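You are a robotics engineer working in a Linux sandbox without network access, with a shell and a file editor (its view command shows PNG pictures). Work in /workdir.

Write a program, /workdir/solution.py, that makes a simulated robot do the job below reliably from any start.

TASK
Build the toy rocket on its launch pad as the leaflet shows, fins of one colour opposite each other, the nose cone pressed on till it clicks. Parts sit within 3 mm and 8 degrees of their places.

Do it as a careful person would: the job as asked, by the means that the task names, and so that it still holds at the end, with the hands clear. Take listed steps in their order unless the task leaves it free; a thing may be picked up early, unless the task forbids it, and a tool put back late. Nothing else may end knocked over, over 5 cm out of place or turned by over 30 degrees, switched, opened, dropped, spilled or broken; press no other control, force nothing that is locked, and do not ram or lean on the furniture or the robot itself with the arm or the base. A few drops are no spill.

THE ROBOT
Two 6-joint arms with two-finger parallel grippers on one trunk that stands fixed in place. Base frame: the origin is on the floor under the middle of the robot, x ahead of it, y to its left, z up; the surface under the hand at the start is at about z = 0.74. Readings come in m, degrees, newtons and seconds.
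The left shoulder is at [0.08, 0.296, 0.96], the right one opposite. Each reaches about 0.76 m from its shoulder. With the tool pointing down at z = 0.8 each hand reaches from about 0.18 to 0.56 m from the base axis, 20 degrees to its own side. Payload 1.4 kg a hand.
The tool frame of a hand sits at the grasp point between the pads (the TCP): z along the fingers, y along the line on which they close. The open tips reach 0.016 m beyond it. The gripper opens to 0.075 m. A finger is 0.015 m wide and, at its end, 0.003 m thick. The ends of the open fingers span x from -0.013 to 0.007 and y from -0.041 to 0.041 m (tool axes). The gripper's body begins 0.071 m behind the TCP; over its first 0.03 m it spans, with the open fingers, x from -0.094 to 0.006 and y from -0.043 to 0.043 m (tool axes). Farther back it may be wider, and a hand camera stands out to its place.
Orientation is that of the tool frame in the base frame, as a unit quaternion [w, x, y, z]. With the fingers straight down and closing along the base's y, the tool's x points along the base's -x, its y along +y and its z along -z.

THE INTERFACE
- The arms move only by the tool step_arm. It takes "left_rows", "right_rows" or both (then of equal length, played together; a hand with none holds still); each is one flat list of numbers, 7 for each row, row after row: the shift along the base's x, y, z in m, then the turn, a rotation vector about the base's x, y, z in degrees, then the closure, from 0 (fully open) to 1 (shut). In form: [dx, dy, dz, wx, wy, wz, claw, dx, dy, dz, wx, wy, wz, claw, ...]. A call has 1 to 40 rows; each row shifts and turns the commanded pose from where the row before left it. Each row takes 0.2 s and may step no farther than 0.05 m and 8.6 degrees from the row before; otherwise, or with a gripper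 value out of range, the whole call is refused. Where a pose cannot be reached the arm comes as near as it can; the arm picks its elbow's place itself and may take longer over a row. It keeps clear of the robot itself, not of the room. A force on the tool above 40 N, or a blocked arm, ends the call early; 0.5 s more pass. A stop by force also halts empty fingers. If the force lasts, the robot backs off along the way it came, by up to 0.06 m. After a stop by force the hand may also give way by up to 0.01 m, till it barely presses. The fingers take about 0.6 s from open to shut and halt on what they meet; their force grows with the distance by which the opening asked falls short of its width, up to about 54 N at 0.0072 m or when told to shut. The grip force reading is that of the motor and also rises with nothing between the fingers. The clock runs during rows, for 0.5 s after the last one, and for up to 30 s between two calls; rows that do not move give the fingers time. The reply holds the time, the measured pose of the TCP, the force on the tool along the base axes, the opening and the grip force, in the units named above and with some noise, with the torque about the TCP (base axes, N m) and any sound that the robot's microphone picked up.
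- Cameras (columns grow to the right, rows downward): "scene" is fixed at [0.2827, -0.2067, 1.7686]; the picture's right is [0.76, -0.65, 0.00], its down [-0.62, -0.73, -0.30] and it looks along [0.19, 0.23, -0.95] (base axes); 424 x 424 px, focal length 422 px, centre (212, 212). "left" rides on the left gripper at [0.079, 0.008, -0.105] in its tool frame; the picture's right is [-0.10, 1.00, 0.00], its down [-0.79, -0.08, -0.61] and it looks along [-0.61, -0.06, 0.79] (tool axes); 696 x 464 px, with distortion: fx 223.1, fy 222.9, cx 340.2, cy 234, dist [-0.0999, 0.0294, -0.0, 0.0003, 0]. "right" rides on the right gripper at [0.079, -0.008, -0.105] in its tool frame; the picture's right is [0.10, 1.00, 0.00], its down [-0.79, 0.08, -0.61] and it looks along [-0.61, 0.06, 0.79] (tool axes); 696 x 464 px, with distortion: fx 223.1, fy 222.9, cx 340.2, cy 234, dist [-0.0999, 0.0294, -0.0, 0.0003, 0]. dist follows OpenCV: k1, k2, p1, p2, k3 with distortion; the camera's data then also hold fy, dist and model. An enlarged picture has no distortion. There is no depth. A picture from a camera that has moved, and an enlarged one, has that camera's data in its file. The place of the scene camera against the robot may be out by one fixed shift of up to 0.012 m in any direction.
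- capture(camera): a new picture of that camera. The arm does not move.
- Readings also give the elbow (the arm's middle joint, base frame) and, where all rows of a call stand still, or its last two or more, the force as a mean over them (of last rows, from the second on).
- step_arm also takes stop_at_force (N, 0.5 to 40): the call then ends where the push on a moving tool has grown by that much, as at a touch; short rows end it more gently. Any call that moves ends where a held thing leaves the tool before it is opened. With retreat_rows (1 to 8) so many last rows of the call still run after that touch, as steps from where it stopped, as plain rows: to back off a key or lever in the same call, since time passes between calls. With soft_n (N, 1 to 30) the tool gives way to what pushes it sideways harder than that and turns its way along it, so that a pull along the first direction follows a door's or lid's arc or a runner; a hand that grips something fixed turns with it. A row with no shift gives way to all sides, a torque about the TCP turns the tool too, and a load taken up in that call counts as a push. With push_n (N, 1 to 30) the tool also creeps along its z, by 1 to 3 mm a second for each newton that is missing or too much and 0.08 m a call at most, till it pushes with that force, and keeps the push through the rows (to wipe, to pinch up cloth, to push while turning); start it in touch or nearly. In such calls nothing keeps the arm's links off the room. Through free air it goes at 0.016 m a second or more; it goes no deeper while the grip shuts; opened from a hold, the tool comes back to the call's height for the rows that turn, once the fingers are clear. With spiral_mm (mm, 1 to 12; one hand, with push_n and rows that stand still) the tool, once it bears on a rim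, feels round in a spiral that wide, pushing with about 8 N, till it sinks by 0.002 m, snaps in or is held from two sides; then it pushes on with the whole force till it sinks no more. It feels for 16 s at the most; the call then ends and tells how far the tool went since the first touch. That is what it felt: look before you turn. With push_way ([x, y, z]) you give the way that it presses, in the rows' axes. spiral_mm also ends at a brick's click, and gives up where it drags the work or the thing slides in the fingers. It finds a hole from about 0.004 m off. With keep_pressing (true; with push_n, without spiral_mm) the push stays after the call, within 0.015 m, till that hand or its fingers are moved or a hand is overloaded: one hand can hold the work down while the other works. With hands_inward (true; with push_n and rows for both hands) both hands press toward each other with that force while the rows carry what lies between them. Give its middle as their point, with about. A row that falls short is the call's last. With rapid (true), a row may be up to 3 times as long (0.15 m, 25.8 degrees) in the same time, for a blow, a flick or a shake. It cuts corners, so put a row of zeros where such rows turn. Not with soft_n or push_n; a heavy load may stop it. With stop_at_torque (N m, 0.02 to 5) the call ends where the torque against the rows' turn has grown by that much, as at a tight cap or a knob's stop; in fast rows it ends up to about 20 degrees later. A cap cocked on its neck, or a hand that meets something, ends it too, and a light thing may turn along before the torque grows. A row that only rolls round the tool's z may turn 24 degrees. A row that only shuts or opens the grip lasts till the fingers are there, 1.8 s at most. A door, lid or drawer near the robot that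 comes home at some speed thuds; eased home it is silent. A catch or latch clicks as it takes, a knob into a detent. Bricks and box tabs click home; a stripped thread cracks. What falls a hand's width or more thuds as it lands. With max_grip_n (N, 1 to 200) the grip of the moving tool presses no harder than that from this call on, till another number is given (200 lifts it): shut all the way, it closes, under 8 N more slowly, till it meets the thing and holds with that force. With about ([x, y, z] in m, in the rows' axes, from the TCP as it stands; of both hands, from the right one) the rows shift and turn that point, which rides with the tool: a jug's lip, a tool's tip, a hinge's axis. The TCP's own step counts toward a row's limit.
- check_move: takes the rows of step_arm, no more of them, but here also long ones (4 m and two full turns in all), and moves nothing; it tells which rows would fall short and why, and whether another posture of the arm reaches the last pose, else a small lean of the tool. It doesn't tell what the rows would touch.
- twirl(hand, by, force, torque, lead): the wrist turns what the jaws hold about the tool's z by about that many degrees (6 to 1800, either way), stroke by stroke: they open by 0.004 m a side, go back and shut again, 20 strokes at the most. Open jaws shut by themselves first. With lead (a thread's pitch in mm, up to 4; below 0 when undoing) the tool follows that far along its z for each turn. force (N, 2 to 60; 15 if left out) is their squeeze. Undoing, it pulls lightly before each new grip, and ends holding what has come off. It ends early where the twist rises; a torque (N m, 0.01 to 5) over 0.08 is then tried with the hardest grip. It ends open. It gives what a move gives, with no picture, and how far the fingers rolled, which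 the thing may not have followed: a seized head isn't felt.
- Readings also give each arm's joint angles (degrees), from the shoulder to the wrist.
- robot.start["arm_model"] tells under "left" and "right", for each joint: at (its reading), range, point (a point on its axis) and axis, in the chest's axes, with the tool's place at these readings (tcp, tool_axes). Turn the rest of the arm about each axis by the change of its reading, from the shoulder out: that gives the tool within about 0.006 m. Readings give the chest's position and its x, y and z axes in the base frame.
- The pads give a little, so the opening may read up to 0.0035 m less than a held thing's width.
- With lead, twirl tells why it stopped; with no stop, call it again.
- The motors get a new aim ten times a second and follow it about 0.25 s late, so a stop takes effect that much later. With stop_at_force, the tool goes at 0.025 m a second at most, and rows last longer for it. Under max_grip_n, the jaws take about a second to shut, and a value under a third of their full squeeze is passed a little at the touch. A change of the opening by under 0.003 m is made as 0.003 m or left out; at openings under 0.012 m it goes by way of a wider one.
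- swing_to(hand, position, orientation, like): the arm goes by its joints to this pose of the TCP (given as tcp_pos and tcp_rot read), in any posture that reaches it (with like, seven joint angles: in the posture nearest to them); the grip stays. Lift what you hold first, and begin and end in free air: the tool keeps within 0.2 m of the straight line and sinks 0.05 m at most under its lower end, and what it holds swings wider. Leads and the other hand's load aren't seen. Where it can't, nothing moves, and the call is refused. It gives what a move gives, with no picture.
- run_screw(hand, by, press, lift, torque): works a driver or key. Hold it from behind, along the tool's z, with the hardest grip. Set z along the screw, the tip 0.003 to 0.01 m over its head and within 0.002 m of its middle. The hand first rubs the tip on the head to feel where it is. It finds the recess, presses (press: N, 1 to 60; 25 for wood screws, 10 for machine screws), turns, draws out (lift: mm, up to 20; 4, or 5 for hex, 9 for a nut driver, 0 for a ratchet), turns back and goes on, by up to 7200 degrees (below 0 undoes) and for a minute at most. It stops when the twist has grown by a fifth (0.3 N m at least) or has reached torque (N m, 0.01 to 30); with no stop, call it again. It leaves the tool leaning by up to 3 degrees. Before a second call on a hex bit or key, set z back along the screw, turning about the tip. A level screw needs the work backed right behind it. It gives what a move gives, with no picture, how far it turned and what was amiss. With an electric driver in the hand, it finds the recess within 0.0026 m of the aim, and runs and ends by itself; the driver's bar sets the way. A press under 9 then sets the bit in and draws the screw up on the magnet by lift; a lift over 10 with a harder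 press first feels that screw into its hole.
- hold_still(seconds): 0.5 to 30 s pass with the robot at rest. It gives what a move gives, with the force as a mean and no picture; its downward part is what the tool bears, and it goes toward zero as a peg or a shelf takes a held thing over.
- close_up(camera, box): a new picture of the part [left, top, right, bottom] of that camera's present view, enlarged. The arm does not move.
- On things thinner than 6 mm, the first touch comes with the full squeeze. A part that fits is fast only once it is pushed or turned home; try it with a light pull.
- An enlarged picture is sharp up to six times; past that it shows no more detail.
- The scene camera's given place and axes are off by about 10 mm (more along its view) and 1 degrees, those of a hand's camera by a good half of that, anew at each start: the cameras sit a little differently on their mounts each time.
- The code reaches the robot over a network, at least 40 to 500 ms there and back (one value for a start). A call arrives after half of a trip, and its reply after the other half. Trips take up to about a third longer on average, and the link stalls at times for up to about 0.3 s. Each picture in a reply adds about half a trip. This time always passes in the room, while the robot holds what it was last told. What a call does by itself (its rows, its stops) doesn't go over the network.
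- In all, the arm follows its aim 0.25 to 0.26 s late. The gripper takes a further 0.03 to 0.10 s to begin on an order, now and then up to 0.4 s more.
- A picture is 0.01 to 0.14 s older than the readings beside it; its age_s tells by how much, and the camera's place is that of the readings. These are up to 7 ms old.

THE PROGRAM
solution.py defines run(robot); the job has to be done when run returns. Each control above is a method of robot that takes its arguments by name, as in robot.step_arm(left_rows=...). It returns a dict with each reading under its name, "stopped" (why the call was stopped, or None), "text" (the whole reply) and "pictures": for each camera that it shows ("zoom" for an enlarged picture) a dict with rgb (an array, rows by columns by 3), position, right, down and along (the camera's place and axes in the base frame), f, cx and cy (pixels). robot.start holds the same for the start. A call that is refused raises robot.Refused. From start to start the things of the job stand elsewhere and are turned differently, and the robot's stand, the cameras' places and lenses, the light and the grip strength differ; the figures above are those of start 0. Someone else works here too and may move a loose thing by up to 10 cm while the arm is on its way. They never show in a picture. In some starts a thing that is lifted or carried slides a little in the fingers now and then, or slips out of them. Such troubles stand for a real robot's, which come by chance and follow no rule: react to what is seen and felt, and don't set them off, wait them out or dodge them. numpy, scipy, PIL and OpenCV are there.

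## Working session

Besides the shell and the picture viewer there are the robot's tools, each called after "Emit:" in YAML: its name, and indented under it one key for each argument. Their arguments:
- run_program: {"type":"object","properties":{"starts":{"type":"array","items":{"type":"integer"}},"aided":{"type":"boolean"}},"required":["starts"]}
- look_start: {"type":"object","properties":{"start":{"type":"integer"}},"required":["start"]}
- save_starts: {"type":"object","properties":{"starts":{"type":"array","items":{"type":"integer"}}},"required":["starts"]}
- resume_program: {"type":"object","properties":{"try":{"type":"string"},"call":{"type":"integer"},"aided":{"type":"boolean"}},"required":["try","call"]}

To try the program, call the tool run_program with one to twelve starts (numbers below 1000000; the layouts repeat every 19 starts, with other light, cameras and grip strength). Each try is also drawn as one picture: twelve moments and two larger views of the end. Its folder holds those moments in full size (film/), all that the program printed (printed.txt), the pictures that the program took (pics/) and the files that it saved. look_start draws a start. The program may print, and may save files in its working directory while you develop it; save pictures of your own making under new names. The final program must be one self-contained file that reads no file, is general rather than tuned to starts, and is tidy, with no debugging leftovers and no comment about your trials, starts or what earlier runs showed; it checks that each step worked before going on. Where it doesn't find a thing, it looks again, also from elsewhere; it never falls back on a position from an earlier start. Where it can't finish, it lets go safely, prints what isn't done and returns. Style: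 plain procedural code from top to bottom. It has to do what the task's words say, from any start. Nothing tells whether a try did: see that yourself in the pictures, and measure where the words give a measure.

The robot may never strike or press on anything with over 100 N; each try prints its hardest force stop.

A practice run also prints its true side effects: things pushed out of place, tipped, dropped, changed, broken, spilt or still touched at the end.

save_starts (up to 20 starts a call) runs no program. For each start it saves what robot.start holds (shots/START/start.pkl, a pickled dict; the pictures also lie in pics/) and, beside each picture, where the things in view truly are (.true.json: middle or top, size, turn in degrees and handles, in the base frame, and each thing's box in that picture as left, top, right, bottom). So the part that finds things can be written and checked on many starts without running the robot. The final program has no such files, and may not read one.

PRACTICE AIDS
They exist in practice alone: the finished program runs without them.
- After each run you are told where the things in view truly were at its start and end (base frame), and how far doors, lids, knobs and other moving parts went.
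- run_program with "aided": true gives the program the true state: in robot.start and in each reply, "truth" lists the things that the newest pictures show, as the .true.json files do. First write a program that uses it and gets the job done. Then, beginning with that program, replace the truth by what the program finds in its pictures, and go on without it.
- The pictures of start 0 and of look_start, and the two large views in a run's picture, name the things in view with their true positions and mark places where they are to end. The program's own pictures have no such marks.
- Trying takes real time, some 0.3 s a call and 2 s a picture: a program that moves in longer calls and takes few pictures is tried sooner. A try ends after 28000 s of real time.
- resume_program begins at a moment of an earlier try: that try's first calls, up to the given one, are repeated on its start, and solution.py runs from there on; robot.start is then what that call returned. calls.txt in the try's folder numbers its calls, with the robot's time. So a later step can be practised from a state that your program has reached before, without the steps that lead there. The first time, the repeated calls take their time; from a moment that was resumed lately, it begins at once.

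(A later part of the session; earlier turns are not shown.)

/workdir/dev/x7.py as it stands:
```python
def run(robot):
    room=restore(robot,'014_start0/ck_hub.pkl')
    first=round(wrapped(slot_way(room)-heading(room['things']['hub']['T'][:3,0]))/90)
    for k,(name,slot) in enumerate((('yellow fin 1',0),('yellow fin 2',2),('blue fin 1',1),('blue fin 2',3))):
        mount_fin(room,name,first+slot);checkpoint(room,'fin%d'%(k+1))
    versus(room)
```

View /workdir/dev/a.png

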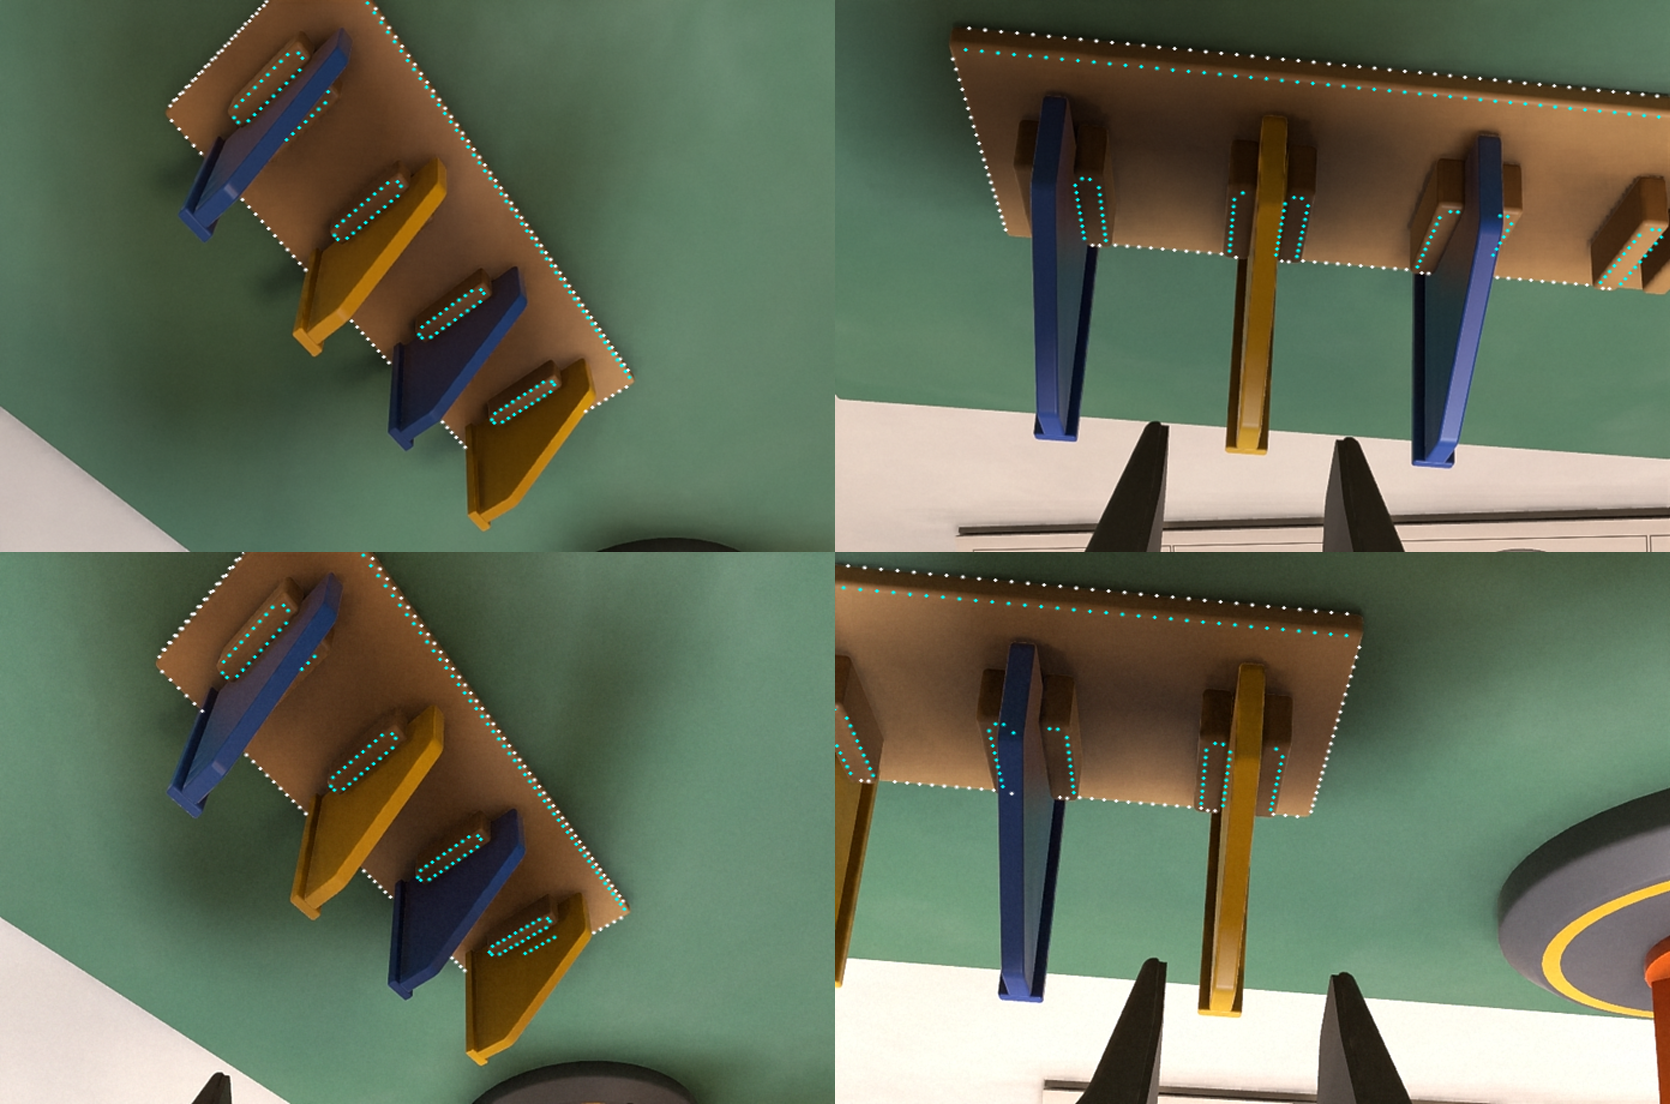

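```bash
cd /workdir/dev && wc -l p*.py x7.py dbg.py && cat p0_base.py p1_vision.py
```

```text
  100 p0_base.py
  332 p1_vision.py
  194 p2_arm.py
  112 p3_room.py
  252 p4_look.py
   80 p5_survey.py
  159 p6_grip.py
  178 p7_fit.py
   12 plot.py
    6 x7.py
   69 dbg.py
 1494 total
from functools import lru_cache

import cv2
import numpy as np
from scipy.spatial import ConvexHull
from scipy.spatial.distance import cdist
from scipy.spatial.transform import Rotation

MM = 0.001
DEG = np.pi / 180
UP = np.array([0.0, 0.0, 1.0])
BOARD = 0.748  # about the height of the project board; the calibration refines it
GOOD = 0.5  # the share of a shape's edges that a picture must show


# ---------------------------------------------------------------- poses

def unit(v):
    v = np.asarray(v, float)
    return v / np.maximum(np.linalg.norm(v, axis=-1, keepdims=True), 1e-12)


def size(v):
    return float(np.linalg.norm(v))


def turn(vector):
    """Rotation matrix of a rotation vector."""
    return cv2.Rodrigues(np.array(vector, float))[0]


def turn_vector(R):
    return Rotation.from_matrix(R).as_rotvec()


def rx(degrees):
    return turn([degrees * DEG, 0, 0])


def ry(degrees):
    return turn([0, degrees * DEG, 0])


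def rz(degrees):
    return turn([0, 0, degrees * DEG])


def turn_onto(a, b):
    """The shortest rotation that takes direction a to direction b."""
    a, b = unit(a), unit(b)
    axis = np.cross(a, b)
    return turn(unit(axis) * np.arctan2(size(axis), a @ b))


def squared_up(M):
    u, _, v = np.linalg.svd(M)
    return u @ v


def pose(R=np.eye(3), p=(0, 0, 0)):
    T = np.eye(4)
    T[:3, :3], T[:3, 3] = R, p
    return T


def inv(T):
    return pose(T[:3, :3].T, -T[:3, :3].T @ T[:3, 3])


def apply(T, points):
    return np.asarray(points, float) @ T[:3, :3].T + T[:3, 3]


def shifted(T, shift):
    return pose(T[:3, :3], T[:3, 3] + shift)


def turned(T, R, centre):
    return pose(R, centre - R @ centre) @ T


def gap(T, goal):
    """Shift and rotation vector that take pose T to the goal."""
    return np.r_[goal[:3, 3] - T[:3, 3], turn_vector(goal[:3, :3] @ T[:3, :3].T)]


def heading(v):
    return np.arctan2(v[1], v[0]) / DEG


def tilt(T):
    return np.arccos(np.clip(T[2, 2], -1, 1)) / DEG


def wrapped(angle, period=360):
    return (angle + period / 2) % period - period / 2


def ramp(x, lo, hi):
    return np.clip((x - lo) / (hi - lo), 0, 1)
from p0_base import *


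# ---------------------------------------------------------------- shapes of the parts (mm)
# A shape is a set of convex solids and of points along its edges. An edge point holds its place,
# its direction, the paint that borders it and the side on which that paint lies.

def new_shape(paint, folds, rests, wobble=0.6, **more):
    """folds: how many turns about its axis look alike (0: all); rests: the slants it can rest at."""
    yaws = [np.arange(0, 360 / folds if folds else 1, 22.5) if abs(slant[2, 2]) > 0.9 else np.arange(0, 360, 15) for slant in rests]
    return dict(dict(paint=paint, sign=paint, folds=folds, round=folds == 0, rests=list(zip(rests, yaws)), wobble=wobble,
                     stands=True, solids=[], corners=[], limbs=[], edges=[]), **more)


def add_solid(shape, corners):
    corners = np.asarray(corners, float) * MM
    hull = ConvexHull(corners)
    shape["solids"].append(np.unique(np.round(hull.equations, 7), axis=0))
    shape["corners"].append(corners[hull.vertices])


def add_line(shape, a, b, spacing=1.6):
    a, b = np.array(a, float), np.array(b, float)
    count = max(2, round(size(b - a) / spacing + 0.013))
    for s in np.arange(1, count + 1) / (count + 1):
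        shape["edges"].append(((a + s * (b - a)) * MM, unit(b - a), shape["paint"], np.zeros(3)))


def add_circle(shape, r, z, paint=None, side=(0, 0), count=64):
    for a in np.arange(count) * 2 * np.pi / count:
        c, s = np.cos(a), np.sin(a)
        shape["edges"].append((np.array([r * c, r * s, z]) * MM, np.array([-s, c, 0]),
                               paint or shape["paint"], np.array([side[0] * c, side[0] * s, side[1]])))


def add_turned(shape, profile):
    """A convex solid of revolution from (radius, height) pairs."""
    a = np.arange(20) * np.pi / 10
    add_solid(shape, np.vstack([np.c_[r * np.cos(a), r * np.sin(a), z + 0 * a] for r, z in profile]))
    for (r0, z0), (r1, z1) in zip(profile, profile[1:]):
        count = max(1, round((z1 - z0) / 1.6 + 0.013))
        for s in (np.arange(count) + 0.5) / count:
            shape["limbs"].append([(r0 + s * (r1 - r0)) * MM, (z0 + s * (z1 - z0)) * MM, (r1 - r0) / (z1 - z0)])


def block(xs, ys, zs):
    return np.array([[x, y, z] for x in xs for y in ys for z in zs], float)


def finished(shape):
    shape["points"], shape["ways"], shape["paints"], shape["sides"] = map(np.array, zip(*shape["edges"]))
    corners = np.vstack(shape["corners"])
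    shape["middle"] = (corners.min(0) + corners.max(0)) / 2
    shape["reach"] = np.linalg.norm(corners - shape["middle"], axis=1).max()
    shape.setdefault("mark", shape["middle"])
    shape["skin"] = corners[ConvexHull(corners).vertices]
    return shape


def hub_shape(rf=24.1, zf=3.53, rb=16.13, zs=49.7, rs=14.46, ri=9.8, ro=21.93, wi=4.41, wo=6.27, rl=19.77, wg=2.43, rk=16.1, H=65.45):
    shape = new_shape("orange", 4, [rx(0)])
    for r, lo, hi in ((rf, 0, zf), (rb, zf, zs), (rs, zs, H)):
        add_turned(shape, [(r, lo), (r, hi)])
    for r, z in ((rf - .1, 0.1), (rf - .1, zf - .1), (rs - .1, H - .1), (ri, H)):
        add_circle(shape, r, z)
    for quarter in range(4):
        R = rz(90 * quarter)
        add_solid(shape, block((12, rk), (-wi, wi), (zf, zs)) @ R.T)
        for s in (-1, 1):
            add_solid(shape, block((13, ro), (s * wi, s * wo), (zf, zs)) @ R.T)
            add_solid(shape, block((rl, ro), (s * wg, s * wo), (zf, zs)) @ R.T)
            rail = [(15, wo), (ro, wo), (ro, wg), (rl, wg), (rl, wi), (rk, wi), (rk, 0)]
            for (x0, y0), (x1, y1) in zip(rail, rail[1:]):
                add_line(shape, R @ [x0, s * y0, zs], R @ [x1, s * y1, zs])
            for x, y in rail[1:3]:
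                add_line(shape, R @ [x, s * y, zf], R @ [x, s * y, zs], 2.2)
    return finished(shape)


def fin_shape(paint, L=44, H=45, h1=16, l1=14, t=2, th=3, w=4):
    shape = new_shape(paint, 1, [rx(0), rx(90), rx(-90)], 2, stands=False)
    blade = [(th, 0), (L, 0), (L, h1), (l1, H), (th, H)]
    add_solid(shape, [[x, y, z] for x, z in blade + [(1, 0), (1, H)] for y in (-t, t)])
    add_solid(shape, block((0, th), (-w, w), (0, H)))
    for s in (-1, 1):
        for (x0, z0), (x1, z1) in zip(blade, blade[1:]):
            add_line(shape, [x0, s * t, z0], [x1, s * t, z1], 1)
        for x in (0, th):
            add_line(shape, [x, s * w, 0], [x, s * w, H], 1)
        for z in (0, H):
            add_line(shape, [0, s * w, z], [th, s * w, z], 0.8)
            add_line(shape, [th, s * t, z], [th, s * w, z], 0.8)
    for x, half, z in [(0, w, 0), (0, w, H)] + [(x, t, z) for x, z in blade[1:4]]:
        add_line(shape, [x, -half, z], [x, half, z], 0.8)
    return finished(shape)


def pad_shape(R=55.7, z1=8.05, z2=14.2, r2=48.7, rp=8.9, z3=81.85, rt=7.0, ra=41.75, rb=45.9, H=85.05):
    shape = new_shape("", 0, [rx(0)], 0.4, sign="yellow", mark=UP * z2 * MM)
    add_turned(shape, [(R, 0), (R, z1), (r2, z2)])
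    add_turned(shape, [(rp, z2), (rp, z3), (rt, H)])
    for r, z in ((R, 0), (R, z1), (rt, H), (rp, z3)):
        add_circle(shape, r, z, count=int(20 + r))
    add_circle(shape, ra, z2 + 0.2, "yellow", (1, 0), 90)
    add_circle(shape, rb, z2 + 0.2, "yellow", (-1, 0), 90)
    return finished(shape)


def tube_shape(r=21.55, ri=14.98, a=62.2, b=64.95, c=69.2, d=82.95, H=94.0):
    shape = new_shape("", 0, [rx(0), rx(90), rx(180)], sign="red", mark=UP * (c + d) / 2 * MM)
    add_turned(shape, [(r, 0), (r, H)])
    for z in (0, H):
        add_circle(shape, r, z)
        add_circle(shape, ri, z)
    for paint, lo, hi in (("blue", a, b), ("red", c, d)):
        add_circle(shape, r + 0.1, lo, paint, (0, 1))
        add_circle(shape, r + 0.1, hi, paint, (0, -1))
    shape["bands"] = [("red", c * MM, d * MM)]
    return finished(shape)


def cone_shape(rs=14.5, rc=13.0, zc=1.5, zs=11.9, r=21.1, H=66.3, r1=21.15, r2=20.35, r3=18.45, r4=15.85, r5=13.0, r6=9.45, r7=5.3, r8=2.1):
    shape = new_shape("red", 0, [rx(0), rx(103)], 2)
    add_turned(shape, [(rc, 0), (rs, zc), (rs, zs)])
    add_turned(shape, [(r, zs), (r1, 22), (r2, 32), (r3, 41), (r4, 49), (r5, 55), (r6, 60), (r7, 63.5), (r8, H - 0.5)])
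    for radius, z in ((rc, 0), (r, zs)):
        add_circle(shape, radius, z)
    return finished(shape)


@lru_cache(maxsize=None)
def fingers_shape(opening, x0=5.3, a0=-5.9, a1=-19.4, a2=-26.9, a3=-41.5, t0=2.8, t1=5.5, t2=7.6, t3=17.6, z1=0.8, z2=-11.5, z3=-35.3):
    shape = new_shape("dark", 1, [])
    levels = [(16, a0, t0), (z1, a1, t1), (z2, a2, t2), (z3, a3, t3), (-52, -90, 34)]
    for s in (-1, 1):
        rings = [[(x0, s * w, z), (x0, s * (w + t), z), (x, s * (w + t), z), (x, s * w, z)]
                 for z, x, t in levels for w in [opening / MM / 2]]
        for level, (near, far) in enumerate(zip(rings, rings[1:])):
            add_solid(shape, near + far)
            for corner in (1, 3) if level < 3 else ():
                add_line(shape, near[corner], far[corner], 0.8 + 0.5 * level)
        add_line(shape, rings[0][0], rings[0][1], 0.25)
        add_line(shape, rings[0][0], rings[0][3], 0.8)
    return finished(shape)


def holder_shape(a=70, b=28, t=4, x0=-11, x1=11, y0=2.4, y1=6.4, H=14):
    shape = new_shape("tan", 2, [rx(0)], 0.8, mark=UP * t * MM)
    boxes = [((-b, b), (-a, a), (0, t))]
    boxes += [((x0, x1), (y + s * y0, y + s * y1), (t, H)) for y in (-54, -18, 18, 54) for s in (-1, 1)]
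    for xs, ys, zs in boxes:
        add_solid(shape, block(xs, ys, zs))
        for z in zs[zs[0] > 0:]:
            for x in xs:
                add_line(shape, [x, ys[0], z], [x, ys[1], z], 2.5)
            for y in ys:
                add_line(shape, [xs[0], y, z], [xs[1], y, z], 2.5)
    return finished(shape)


# ---------------------------------------------------------------- seeing a shape in a picture

PAINTS = {"orange": (6, 10, 25, 31, 0.38, 0.55), "red": (-22, -14, 7, 11, 0.38, 0.55),
          "yellow": (31, 37, 64, 74, 0.42, 0.58), "tan": (15, 21, 35, 41, 0.24, 0.34),
          "blue": (-175, -160, -115, -95, 0.22, 0.40), "green": (58, 75, 170, 185, 0.10, 0.20)}


def paint_share(rgb, paint):
    """From 0 to 1: how surely each pixel shows this paint."""
    hue, sat, val = np.moveaxis(cv2.cvtColor(rgb.astype(np.float32), cv2.COLOR_RGB2HSV), -1, 0)
    if paint == "dark":
        return ramp(val, 100, 55) * ramp(sat, 0.6, 0.45)
    h0, h1, h2, h3, s0, s1 = PAINTS[paint]
    hue = (h1 + h2) / 2 + wrapped(hue - (h1 + h2) / 2)
    return ramp(hue, h0, h1) * ramp(hue, h3, h2) * ramp(sat, s0, s1) * ramp(sat * val, 6, 14)


def project(view, points):
    q = apply(inv(view["T"]), points)
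    return q[..., :2] / np.maximum(q[..., 2:], 0.005) * view["f"] + view["c"]


def ray(view, uv):
    return view["T"][:3, :3] @ unit(np.r_[(np.asarray(uv) - view["c"]) / view["f"], 1])


def blocked(solids, eye, points, far=1.0, slack=8e-5):
    """Which of the rays from the eye to the points (or beyond) run into one of the solids."""
    hit = np.zeros(len(points), bool)
    for planes in solids:
        rate = (points - eye) @ planes[:, :3].T
        at = -(planes[:, :3] @ eye + planes[:, 3] + slack) / np.where(np.abs(rate) < 1e-12, 1e-12, rate)
        hit |= np.where(rate < 0, at, 0).max(1).clip(0) < np.where(rate >= 0, at, far).min(1).clip(None, far)
    return hit


def outline(shape, eye):
    """The shape's edge points, with those of its curved sides as seen from the eye."""
    points, ways, paints, sides = (shape[k] for k in ("points", "ways", "paints", "sides"))
    if shape["limbs"]:
        r, z, slope = np.array(shape["limbs"] * 2).T
        cos = (r + slope * (eye[2] - z)) / max(size(eye[:2]), 1e-6)
        a = heading(eye) * DEG + np.arccos(np.clip(cos, -1, 1)) * np.repeat([-1, 1], len(r) // 2)
        r = r * (np.abs(cos) < 1)
        colour = np.full(len(r), shape["paint"], "U8")
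        for paint, lo, hi in shape.get("bands", ()):
            colour[(z > lo) & (z < hi)] = paint
        points = np.vstack([points, np.c_[r * np.cos(a), r * np.sin(a), z]])
        ways = np.vstack([ways, unit(np.c_[slope * np.cos(a), slope * np.sin(a), np.ones(len(r))])])
        paints, sides = np.r_[paints, colour], np.vstack([sides, np.zeros((len(r), 3))])
    return points, ways, paints, sides


def seen_edges(view, shape, T, hiders=()):
    """The edge points that this view can see, each with the way out of its paint."""
    eye = apply(inv(T), view["T"][:3, 3])
    points, ways, paints, sides = outline(shape, eye)
    out = np.cross(ways, unit(points - eye))
    keep = ~blocked(shape["solids"], eye, points) & (np.linalg.norm(out, axis=1) > 0.2)
    for other, place in hiders:
        keep &= ~blocked(other["solids"], apply(inv(place), view["T"][:3, 3]), apply(inv(place) @ T, points))
    points, ways, paints, sides, out = points[keep], ways[keep], paints[keep], sides[keep], unit(out[keep])
    ahead, behind = (blocked(shape["solids"], eye, points + s * out, 9, 0) for s in (7e-4, -7e-4))
    facing = np.sum(out * sides, axis=1)
    rim = (ahead != behind) & ~sides.any(axis=1)
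    out[np.where(rim, ahead, facing > 0)] *= -1
    paints = np.where(rim | (np.abs(facing) > 0.15), paints, "")
    return dict(index=np.nonzero(keep)[0], points=points, out=out, paints=paints, rim=rim)


def in_picture(view, edges, T):
    """Pixel places of the edge points, and the pixel directions out of their paint."""
    uv = project(view, apply(T, edges["points"]))
    return uv, unit(project(view, apply(T, edges["points"] + 1e-4 * edges["out"])) - uv)


def find_edges(view, edges, T, span, lenient):
    """Looks across each edge for the real one: its offset in pixels and how sure it is.
    A lenient look also takes edges that lack the right paint."""
    uv, out = in_picture(view, edges, T)
    steps = np.arange(-span - 3, span + 4)
    strips = 0
    for along in (-1.5, 0, 1.5):
        grid = (uv[:, None] + out[:, None] * steps[:, None] + along * out[:, None, ::-1] * [-1, 1]).astype(np.float32)
        strips = strips + cv2.remap(view["rgb"], grid[..., 0], grid[..., 1], cv2.INTER_LINEAR,
                                    borderMode=cv2.BORDER_REPLICATE) / 3
    slope = np.linalg.norm(strips[:, 2:] - strips[:, :-2], axis=2)[:, 1:-1]
    middle = slope[:, 1:-1]
    contrast = middle / (strips[:, 3:-3].mean(2) + 25)
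    sure = (middle >= slope[:, 2:]) * (middle > slope[:, :-2]) * np.sqrt(ramp(contrast, 0.04, 0.3))
    for paint in set(edges["paints"]) - {""}:
        rows = edges["paints"] == paint
        share = paint_share(strips[rows], paint)
        sure[rows] *= ramp(np.maximum(share[:, :-6], share[:, 1:-5]) - share[:, 6:], 0.05, 0.5).clip(0.6 * lenient)
    best = (sure * np.exp(-(steps[3:-3] / (span + 1)) ** 2)).argmax(1)
    rows = np.arange(len(best))
    a, b, c = slope[rows, best], slope[rows, best + 1], slope[rows, best + 2]
    offset = best - span + np.clip(0.5 * (a - c) / np.minimum(a - 2 * b + c, -1e-6), -0.5, 0.5)
    inside = np.all((uv > 3) & (uv < np.array(view["rgb"].shape[1::-1]) - 4), axis=1)
    return offset, sure[rows, best] * inside, out


def fit(views, shape, start, spread, spans=(14, 10, 7, 5, 4, 3, 3), hiders=(), lenient=False):
    """Moves the shape from its start pose till its edges lie on those in the views. The spread
    (metres, degrees) says how far off that pose may be. Gives the pose and the share
    of the edges that were found."""
    T = start
    trust = np.diag(np.repeat([1 / spread[0], 1 / (spread[1] * DEG)], 3)) ** 2
    for round_, span in enumerate(spans):
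        if round_ in (0, len(spans) // 2, len(spans) - 1):
            sets = [seen_edges(view, shape, T, hiders) for view in views]
        centre = apply(T, shape["middle"])
        rates, offsets, weights, counts = [], [], [], []
        for view, edges in zip(views, sets):
            if not len(edges["points"]):
                continue
            offset, sure, out = find_edges(view, edges, T, span, lenient)
            points = apply(T, edges["points"])
            q = apply(inv(view["T"]), points)
            rate = np.c_[out, -np.sum(out * q[:, :2], axis=1) / q[:, 2]] * view["f"] / q[:, 2:] @ view["T"][:3, :3].T
            count = np.where(edges["paints"] != "", 1, np.where(edges["rim"], 0.7, 0.3))
            rates.append(np.c_[rate, np.cross(points - centre, rate)])
            offsets.append(offset)
            weights.append(sure * count ** (3 if span > 7 else 1))
            counts.append(count)
        if not rates:
            return T, 0.0
        J, offset, weight, count = map(np.concatenate, (rates, offsets, weights, counts))
        pull = np.r_[apply(start, shape["middle"]) - centre, gap(T, start)[3:]]
        x = np.zeros(6)
        for _ in range(5):
            w = weight / (1 + ((offset - J @ x) / (0.35 * span)) ** 2) ** 2 / (0.6 * span) ** 2
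            x = np.linalg.solve(J.T @ (J * w[:, None]) + trust, J.T @ (w * offset) + trust @ pull)
        T = shifted(turned(T, turn(x[3:]), centre), x[:3])
    found = np.sum(count * ramp(weight / count, 0.1, 0.5) * ramp(np.abs(offset - J @ x), 2, 1))
    return T, found / count.sum()


def slide_over(view, shape, T, limit, hiders=()):
    """Slides the shape across the view, by up to the limit (m), to where its paints match best."""
    edges = seen_edges(view, shape, T, hiders)
    if not np.any(edges["paints"] != ""):
        return 0.0, T
    eye, centre = view["T"][:3, 3], apply(T, shape["middle"])
    n = int(np.clip(limit * view["f"] / apply(inv(view["T"]), centre)[2] / 4, 2, 70))
    uv, out = in_picture(view, edges, T)
    total = np.zeros((2 * n + 1, 2 * n + 1), np.float32)
    for paint in set(edges["paints"]) - {""}:
        if paint not in view["maps"]:
            small = cv2.resize(paint_share(view["rgb"], paint), None, fx=0.25, fy=0.25, interpolation=cv2.INTER_AREA)
            view["maps"][paint] = cv2.copyMakeBorder(cv2.GaussianBlur(small, (0, 0), 1), *[200] * 4, cv2.BORDER_CONSTANT)
        share, rows = view["maps"][paint], edges["paints"] == paint
        sides = [np.round((uv[rows] - 1.5) / 4 + s * out[rows]).astype(int) + 200 - n for s in (-1.3, 1.8)]
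        for (u0, v0), (u1, v1) in zip(*np.clip(sides, 0, np.array(share.shape[::-1]) - 2 * n - 1)):
            total += (share[v0:v0 + 2 * n + 1, u0:u0 + 2 * n + 1] - share[v1:v1 + 2 * n + 1, u1:u1 + 2 * n + 1]).clip(0)
    v, u = np.mgrid[-n:n + 1, -n:n + 1]
    total *= (1 - 0.25 * (u * u + v * v) / n ** 2) / np.sum(edges["paints"] != "")
    best = total.argmax()
    way = ray(view, project(view, centre) + 4 * np.array([u.flat[best], v.flat[best]]))
    return float(total.flat[best]), shifted(T, eye + way * size(centre - eye) - centre)


def locate(view, shape, guesses, limit, spread, hiders=(), keep=3):
    """The best fit of the shape near any of the guessed poses."""
    eye, slid = view["T"][:3, 3], []
    for T in guesses:
        way = unit(apply(T, shape["middle"]) - eye)
        depths = (0,) if limit < 0.012 else (-0.5 * limit, 0, 0.5 * limit)
        slid.append(sorted((slide_over(view, shape, shifted(T, way * d), limit, hiders) for d in depths),
                           key=lambda s: -s[0]))
    starts = [T for _, T in sorted((s for group in slid for s in group[:2]), key=lambda s: -s[0])[:keep]]
    return max((fit([view], shape, T, spread, hiders=hiders) for T in starts), key=lambda f: f[1])
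```

```bash
cd /workdir/dev && cat p2_arm.py p3_room.py
```

```text
from p1_vision import *


# ---------------------------------------------------------------- the arms

JOINTS = [0, 1, 3, 4, 5, 6]
STIFFNESS = np.array([80, 80, 80, 10, 10, 10.0])  # N m per radian
SLACK = np.array([0.45, 1.05, 1.0, 1.0, 0.65, 0.6]) * DEG  # how far friction makes a joint trail its aim
BACKLASH = np.array([0.12, 0.04, 0.03, 0.04, 0.07, 0.03]) * DEG  # how far its reading runs ahead of it


class Trouble(Exception):
    """A step did not work."""


def hand_turn(yaw, lean):
    """The tool pointing down, then leaning its tips towards the heading yaw."""
    return rz(yaw) @ ry(-lean) @ np.diag([-1.0, 1.0, -1.0])


def read_pose(reply, side):
    w, x, y, z = reply[side + "_tcp_rot"]
    return pose(Rotation.from_quat([x, y, z, w]).as_matrix(), reply[side + "_tcp_pos"])


def camera_pose(picture):
    return pose(squared_up(np.c_[picture["right"], picture["down"], picture["along"]]), picture["position"])


def new_arm(robot, side):
    start = robot.start
    chest = pose(squared_up(np.array(start["chest axes"]).T), start["chest position"])
    model = start["arm_model"][side]
    at, limits, points, axes = (np.array([model[key][j] for j in JOINTS], float) for key in ("at", "range", "point", "axis"))
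    told_mount = inv(read_pose(start, side)) @ camera_pose(start["pictures"][side])
    arm = dict(robot=robot, side=side, at=at * DEG, limits=limits * DEG, points=apply(chest, points),
               axes=unit(axes @ chest[:3, :3].T), tool=chest @ pose(squared_up(np.array(model["tool_axes"]).T), model["tcp"]),
               lens=start["pictures"][side], told_mount=told_mount, mount=told_mount, errors=np.zeros(12),
               claw=0.0, holds=None, lift=0.0, slack=np.array([-SLACK, SLACK]))
    arm["q"] = arm["aim"] = read_joints(arm, start)
    take_reading(arm, start)
    return arm


def chain(arm, q):
    """The tool's pose at these joint angles, its rates of motion, and the joints' places."""
    T, points, axes = np.eye(4), np.zeros((6, 3)), np.zeros((6, 3))
    for j, (point, axis) in enumerate(zip(arm["points"], arm["axes"])):
        points[j], axes[j] = T[:3, :3] @ point + T[:3, 3], T[:3, :3] @ axis
        R = turn(axis * (q[j] - arm["at"][j]))
        T = T @ pose(R, point - R @ point)
    T = T @ arm["tool"]
    return T, np.vstack([np.cross(axes, T[:3, 3] - points).T, axes.T]), points


def solve_chain(arm, goal, q):
    """Joint angles near q that reach the goal, or None."""
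    weight = np.array([1, 1, 1, 0.2, 0.2, 0.2])
    for _ in range(25):
        T, J, _ = chain(arm, q)
        miss, J = gap(T, goal) * weight, J * weight[:, None]
        if size(miss) < 2e-6:
            return q
        step = np.linalg.solve(J.T @ J + 1e-5 * np.eye(6), J.T @ miss)
        q = q + step * min(1, 0.5 / np.abs(step).max())
    return None


def tool_pose(arm, q=None):
    """Where the tool truly is at these joint readings."""
    return chain(arm, (arm["q"] if q is None else q) + arm["errors"][:6])[0]


def joints_for(arm, goal, near=None):
    """The joint readings that truly put the tool at the goal, or None."""
    q = solve_chain(arm, goal, (arm["q"] if near is None else near) + arm["errors"][:6])
    return None if q is None else q - arm["errors"][:6]


def read_joints(arm, reply):
    """The joint readings, made finer with the tool's pose."""
    q = np.array(reply[arm["side"] + "_joint angles"])[JOINTS] * DEG
    T, J, _ = chain(arm, q)
    weight = np.repeat([1 / 5e-5, 1 / 7e-4], 3)
    J, miss = J * weight[:, None], gap(T, read_pose(reply, arm["side"])) * weight
    return q + np.linalg.solve(J.T @ J + np.eye(6) / 6e-4 ** 2, J.T @ miss)


def past_backlash(arm, read):
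    """Where the joints are, given what their motors read."""
    lead = arm["aim"] - read - arm["slack"].mean(0)
    return np.where(np.abs(lead) > SLACK / 2, read - np.sign(lead) * BACKLASH, np.clip(arm["q"], read - BACKLASH, read + BACKLASH))


def take_reading(arm, reply):
    arm["q"] = past_backlash(arm, read_joints(arm, reply))
    arm["width"], arm["reply"] = reply[arm["side"] + "_gripper_width"], reply


def play(arm, aims, **options):
    """Commands these joint angles, one row each."""
    rows, last = [], chain(arm, arm["aim"])[0]
    for aim in aims:
        T = chain(arm, aim)[0]
        step = gap(last, T) / [1, 1, 1, DEG, DEG, DEG]
        count = int(max(size(step[:3]) / 0.049, size(step[3:]) / 8.5)) + 1
        rows += [[*(step / count), arm["claw"]]] * count
        last = T
    arm["aim"] = aims[-1]
    for first in range(0, len(rows), 40):
        flat = [float(x) for row in rows[first:first + 40] for x in row]
        reply = arm["robot"].step_arm(**{arm["side"] + "_rows": flat}, **options)
        take_reading(arm, reply)
        if reply["stopped"]:
            break
    return reply


def pushing(arm, q, force, point=None):
    """How far the joints have to be aimed ahead to press with this force at the point."""
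    T, J, _ = chain(arm, q + arm["errors"][:6])
    lever = np.zeros(3) if point is None else point - T[:3, 3]
    return J.T @ np.r_[force, np.cross(lever, force)] / STIFFNESS


def follow(arm, path, rest=1, free=True):
    """Takes the joints along the path. Each is aimed ahead by the slack that its friction needs;
    where the way is free, what is left over at the end teaches the slack."""
    aims, last, lead, run = [], arm["q"], arm["slack"].mean(0), np.zeros(6)
    for q in path:
        step = np.where(np.abs(q - last) > 0.06 * DEG, q - last, 0)
        lead = np.select([step > 0, step < 0], arm["slack"][::-1], lead)
        run = np.where(run * step < 0, 0, run) + step
        last = last + step
        aims.append(last + lead + pushing(arm, last, UP * arm["lift"]))
    play(arm, aims + aims[-1:] * rest)
    if free and not arm["reply"]["stopped"]:
        taught = np.array([run < -0.8 * DEG, run > 0.8 * DEG])
        arm["slack"] += 0.3 * taught * np.clip(last - arm["q"], -1.5 * DEG, 1.5 * DEG)


def eased(count):
    return (1 - np.cos(np.arange(1, count + 1) / count * np.pi)) / 2


def joint_line(start, end, pace=4):
    return [start + s * (end - start) for s in eased(int(np.abs(end - start).max() / DEG / pace) + 3)]


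def tool_line(arm, start, goal, pace=0.012):
    """Joint angles that take the tool straight from those at the start to the goal, or None."""
    T, path = tool_pose(arm, start), [start]
    way = gap(T, goal)
    for s in eased(int(max(size(way[:3]), 0.2 * size(way[3:])) / pace) + 3):
        path.append(joints_for(arm, pose(turn(s * way[3:]) @ T[:3, :3], T[:3, 3] + s * way[:3]), path[-1]))
        if path[-1] is None:
            return None
    return path[1:]


def glide(arm, goal, pace=0.012, free=True):
    path = tool_line(arm, arm["q"], goal, pace)
    if path is None:
        raise Trouble("a place is out of the %s arm's reach" % arm["side"])
    follow(arm, path, free=free)


def settle(arm, goal, within=0.0012, tries=5):
    """Glides to the goal and corrects what the friction leaves."""
    glide(arm, goal)
    for _ in range(tries):
        if size(gap(tool_pose(arm), goal)[:3]) < within:
            break
        q = joints_for(arm, goal)
        follow(arm, [np.where(np.abs(q - arm["q"]) > 0.15 * DEG, q, arm["q"])], free=False)


def set_jaws(arm, opening, force=30):
    arm["claw"] = float(np.clip(1 - opening / 0.075, 0, 1))
    play(arm, [arm["aim"]] * (7 if opening == 0 else 3), max_grip_n=force)


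def relax(arm):
    """Takes all strain off the joints."""
    play(arm, [arm["q"] + arm["slack"].mean(0) + pushing(arm, arm["q"], UP * arm["lift"])])


def regain_aim(arm):
    """After a stop or a push the commanded pose is unknown. This sets it anew, where the tool is."""
    T, like = chain(arm, arm["q"])[0], np.insert(arm["q"], 2, 0) / DEG
    quaternion = np.roll(Rotation.from_matrix(T[:3, :3]).as_quat(), 1)
    arm["aim"] = arm["q"]
    take_reading(arm, arm["robot"].swing_to(hand=arm["side"], position=T[:3, 3].tolist(),
                                            orientation=quaternion.tolist(), like=like.tolist()))
from p2_arm import *


# ---------------------------------------------------------------- keeping clear

def hand_balls(opening):
    """Balls (x, y, z, radius) in the tool's axes that cover the hand."""
    levels = np.array([(16, -6, 3), (1, -19, 5.5), (-12, -27, 8), (-35, -42, 18), (-50, -90, 32), (-72, -92, 34)], float)
    balls = [(79, 0, -105, 26), (40, 0, -125, 16), (-44, 0, -110, 42), (-44, 0, -150, 40), (-85, 0, -190, 36)]
    balls += [(x, y, -88, 16) for x in (-80, -44, -8) for y in (-45, 0, 45)]
    for z in (16, 9, 1, -6, -12, -20, -28, -35, -43, -50, -61, -72):
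        back, thick = (np.interp(-z, -levels[:, 0], levels[:, k]) for k in (1, 2))
        balls += [(x, s * (opening / MM / 2 + t), z, 0) for s in (-1, 1) for t in (0, thick)
                  for x in np.linspace(5.5, back, 2 + int(-back / 15))]
    return np.array(balls) * MM


def arm_balls(arm, q, opening):
    T, _, joints = chain(arm, q + arm["errors"][:6])
    hand = hand_balls(opening)
    links = [joints[j] + s * (joints[j + 1] - joints[j]) for j in (2, 3) for s in (0.25, 0.5, 0.75, 1)]
    return np.vstack([np.c_[apply(T, hand[:, :3]), hand[:, 3]], np.c_[links, np.full(8, 0.045)]])


def distance_to(thing, balls):
    """About how far the nearest of the balls is from the thing."""
    shape, points = thing["shape"], apply(inv(thing["T"]), balls[:, :3])
    rough = np.linalg.norm(points - shape["middle"], axis=1) - shape["reach"] - balls[:, 3]
    near = rough < 0.04
    if not near.any():
        return rough.min()
    return min(((points[near] @ planes[:, :3].T + planes[:, 3]).max(1) - balls[near, 3]).min() for planes in shape["solids"])


def loose_things(room, but=()):
    held = [arm["holds"] for arm in room["arms"]]
    return [thing for name, thing in room["things"].items() if thing["T"] is not None and name not in [*held, *but]]


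def clearance(room, arm, q, opening=None, load=None, but=(), floor=None):
    """The least room round the arm, and round its load (shape, pose in the tool), at these joint angles."""
    balls = arm_balls(arm, q, arm["width"] if opening is None else opening)
    least = np.min(balls[:, 2] - balls[:, 3]) - (room["floor"] if floor is None else floor)
    if load is not None:
        skin = apply(tool_pose(arm, q) @ load[1], load[0]["skin"])
        balls = np.vstack([balls, np.c_[skin, np.zeros(len(skin))]])
    x, _, z, r = balls.T
    deck = np.maximum(x - 0.15, z - 0.9) - r
    leaflet = room["far"] + 0.25 * (z - room["floor"]) - x - r
    other = next(a for a in room["arms"] if a is not arm)
    theirs = arm_balls(other, other["q"], other["width"])[::-1]
    theirs = theirs[(theirs[:, 3] > 0) | (np.arange(len(theirs)) % 4 == 0)]
    apart = cdist(balls[:, :3], theirs[:, :3]) - r[:, None] - theirs[:, 3]
    return min(least, deck.min(), leaflet.min(), apart.min() - 0.012,
               *(distance_to(thing, balls) for thing in loose_things(room, but)))


def posture(arm, goal):
    """The joint readings for this tool pose in the arm's usual posture, or None."""
    way = goal[:3, 3] - arm["points"][0]
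    if size(apply(goal, [-0.044, 0, -0.19]) - arm["points"][1]) > 0.62:
        return None
    guess = np.array([heading(way) * arm["axes"][0, 2], 20, 90, 45, 90, 0]) * DEG
    ahead = chain(arm, guess)[0]
    twist = (turn_onto(ahead[:3, 2], goal[:3, 2]) @ ahead[:3, :3]).T @ goal[:3, :3]
    guess[5] = heading(twist[:, 0]) * DEG * np.sign(chain(arm, guess)[1][3:, 5] @ ahead[:3, 2])
    q = joints_for(arm, goal, guess)
    return q if q is not None and joint_room(arm, q) > 3 else None


def joint_room(arm, q):
    """Degrees to the nearest joint limit or to the stretched elbow."""
    joints = chain(arm, q)[2]
    bend = np.arccos(unit(joints[2] - joints[1]) @ unit(joints[3] - joints[2])) / DEG
    return min(np.min(q - arm["limits"][:, 0]) / DEG, np.min(arm["limits"][:, 1] - q) / DEG, bend - 25)


def load_of(room, arm):
    return (room["things"][arm["holds"]]["shape"], arm["grip"]) if arm["holds"] else None


def travel(room, arm, goal):
    """Goes to the goal by the joints, over whatever stands in the way."""
    end = posture(arm, goal)
    if end is None:
        raise Trouble("a place is out of the %s arm's reach" % arm["side"])
    load, here, routes = load_of(room, arm), tool_pose(arm), []
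    enough = min(0.02, 0.8 * min(clearance(room, arm, q, load=load) for q in (arm["q"], end)))
    for height in (0, 0.88, 0.92, 0.96, 1.0, None):
        if height is None:
            stops = [posture(arm, T) for T in (shifted(here, [0, 0, 0.04]), home_pose(arm), shifted(goal, [0, 0, 0.04]))]
        else:
            stops = [posture(arm, shifted(T, UP * (height - T[2, 3]))) for T in (here, goal) if T[2, 3] < height - 0.01]
        stops = [arm["q"]] + [q for q in stops if q is not None] + [end]
        path = [q for a, b in zip(stops, stops[1:]) for q in joint_line(a, b)]
        routes.append((min(clearance(room, arm, q, load=load) for q in path), path))
        if routes[-1][0] >= enough:
            break
    note("travel", arm["side"], goal[:3, 3], "routes", np.array([r[0] for r in routes]) * 1e3, enough * 1e3)  # DEV
    follow(arm, max(routes, key=lambda route: route[0])[1])


def side_of(arm):
    return np.sign(arm["points"][0, 1])


def home_pose(arm):
    return pose(hand_turn(0, 25), [0.29, 0.36 * side_of(arm), 1.02])


def bearing(arm, point):
    return heading(point - arm["points"][0])
```

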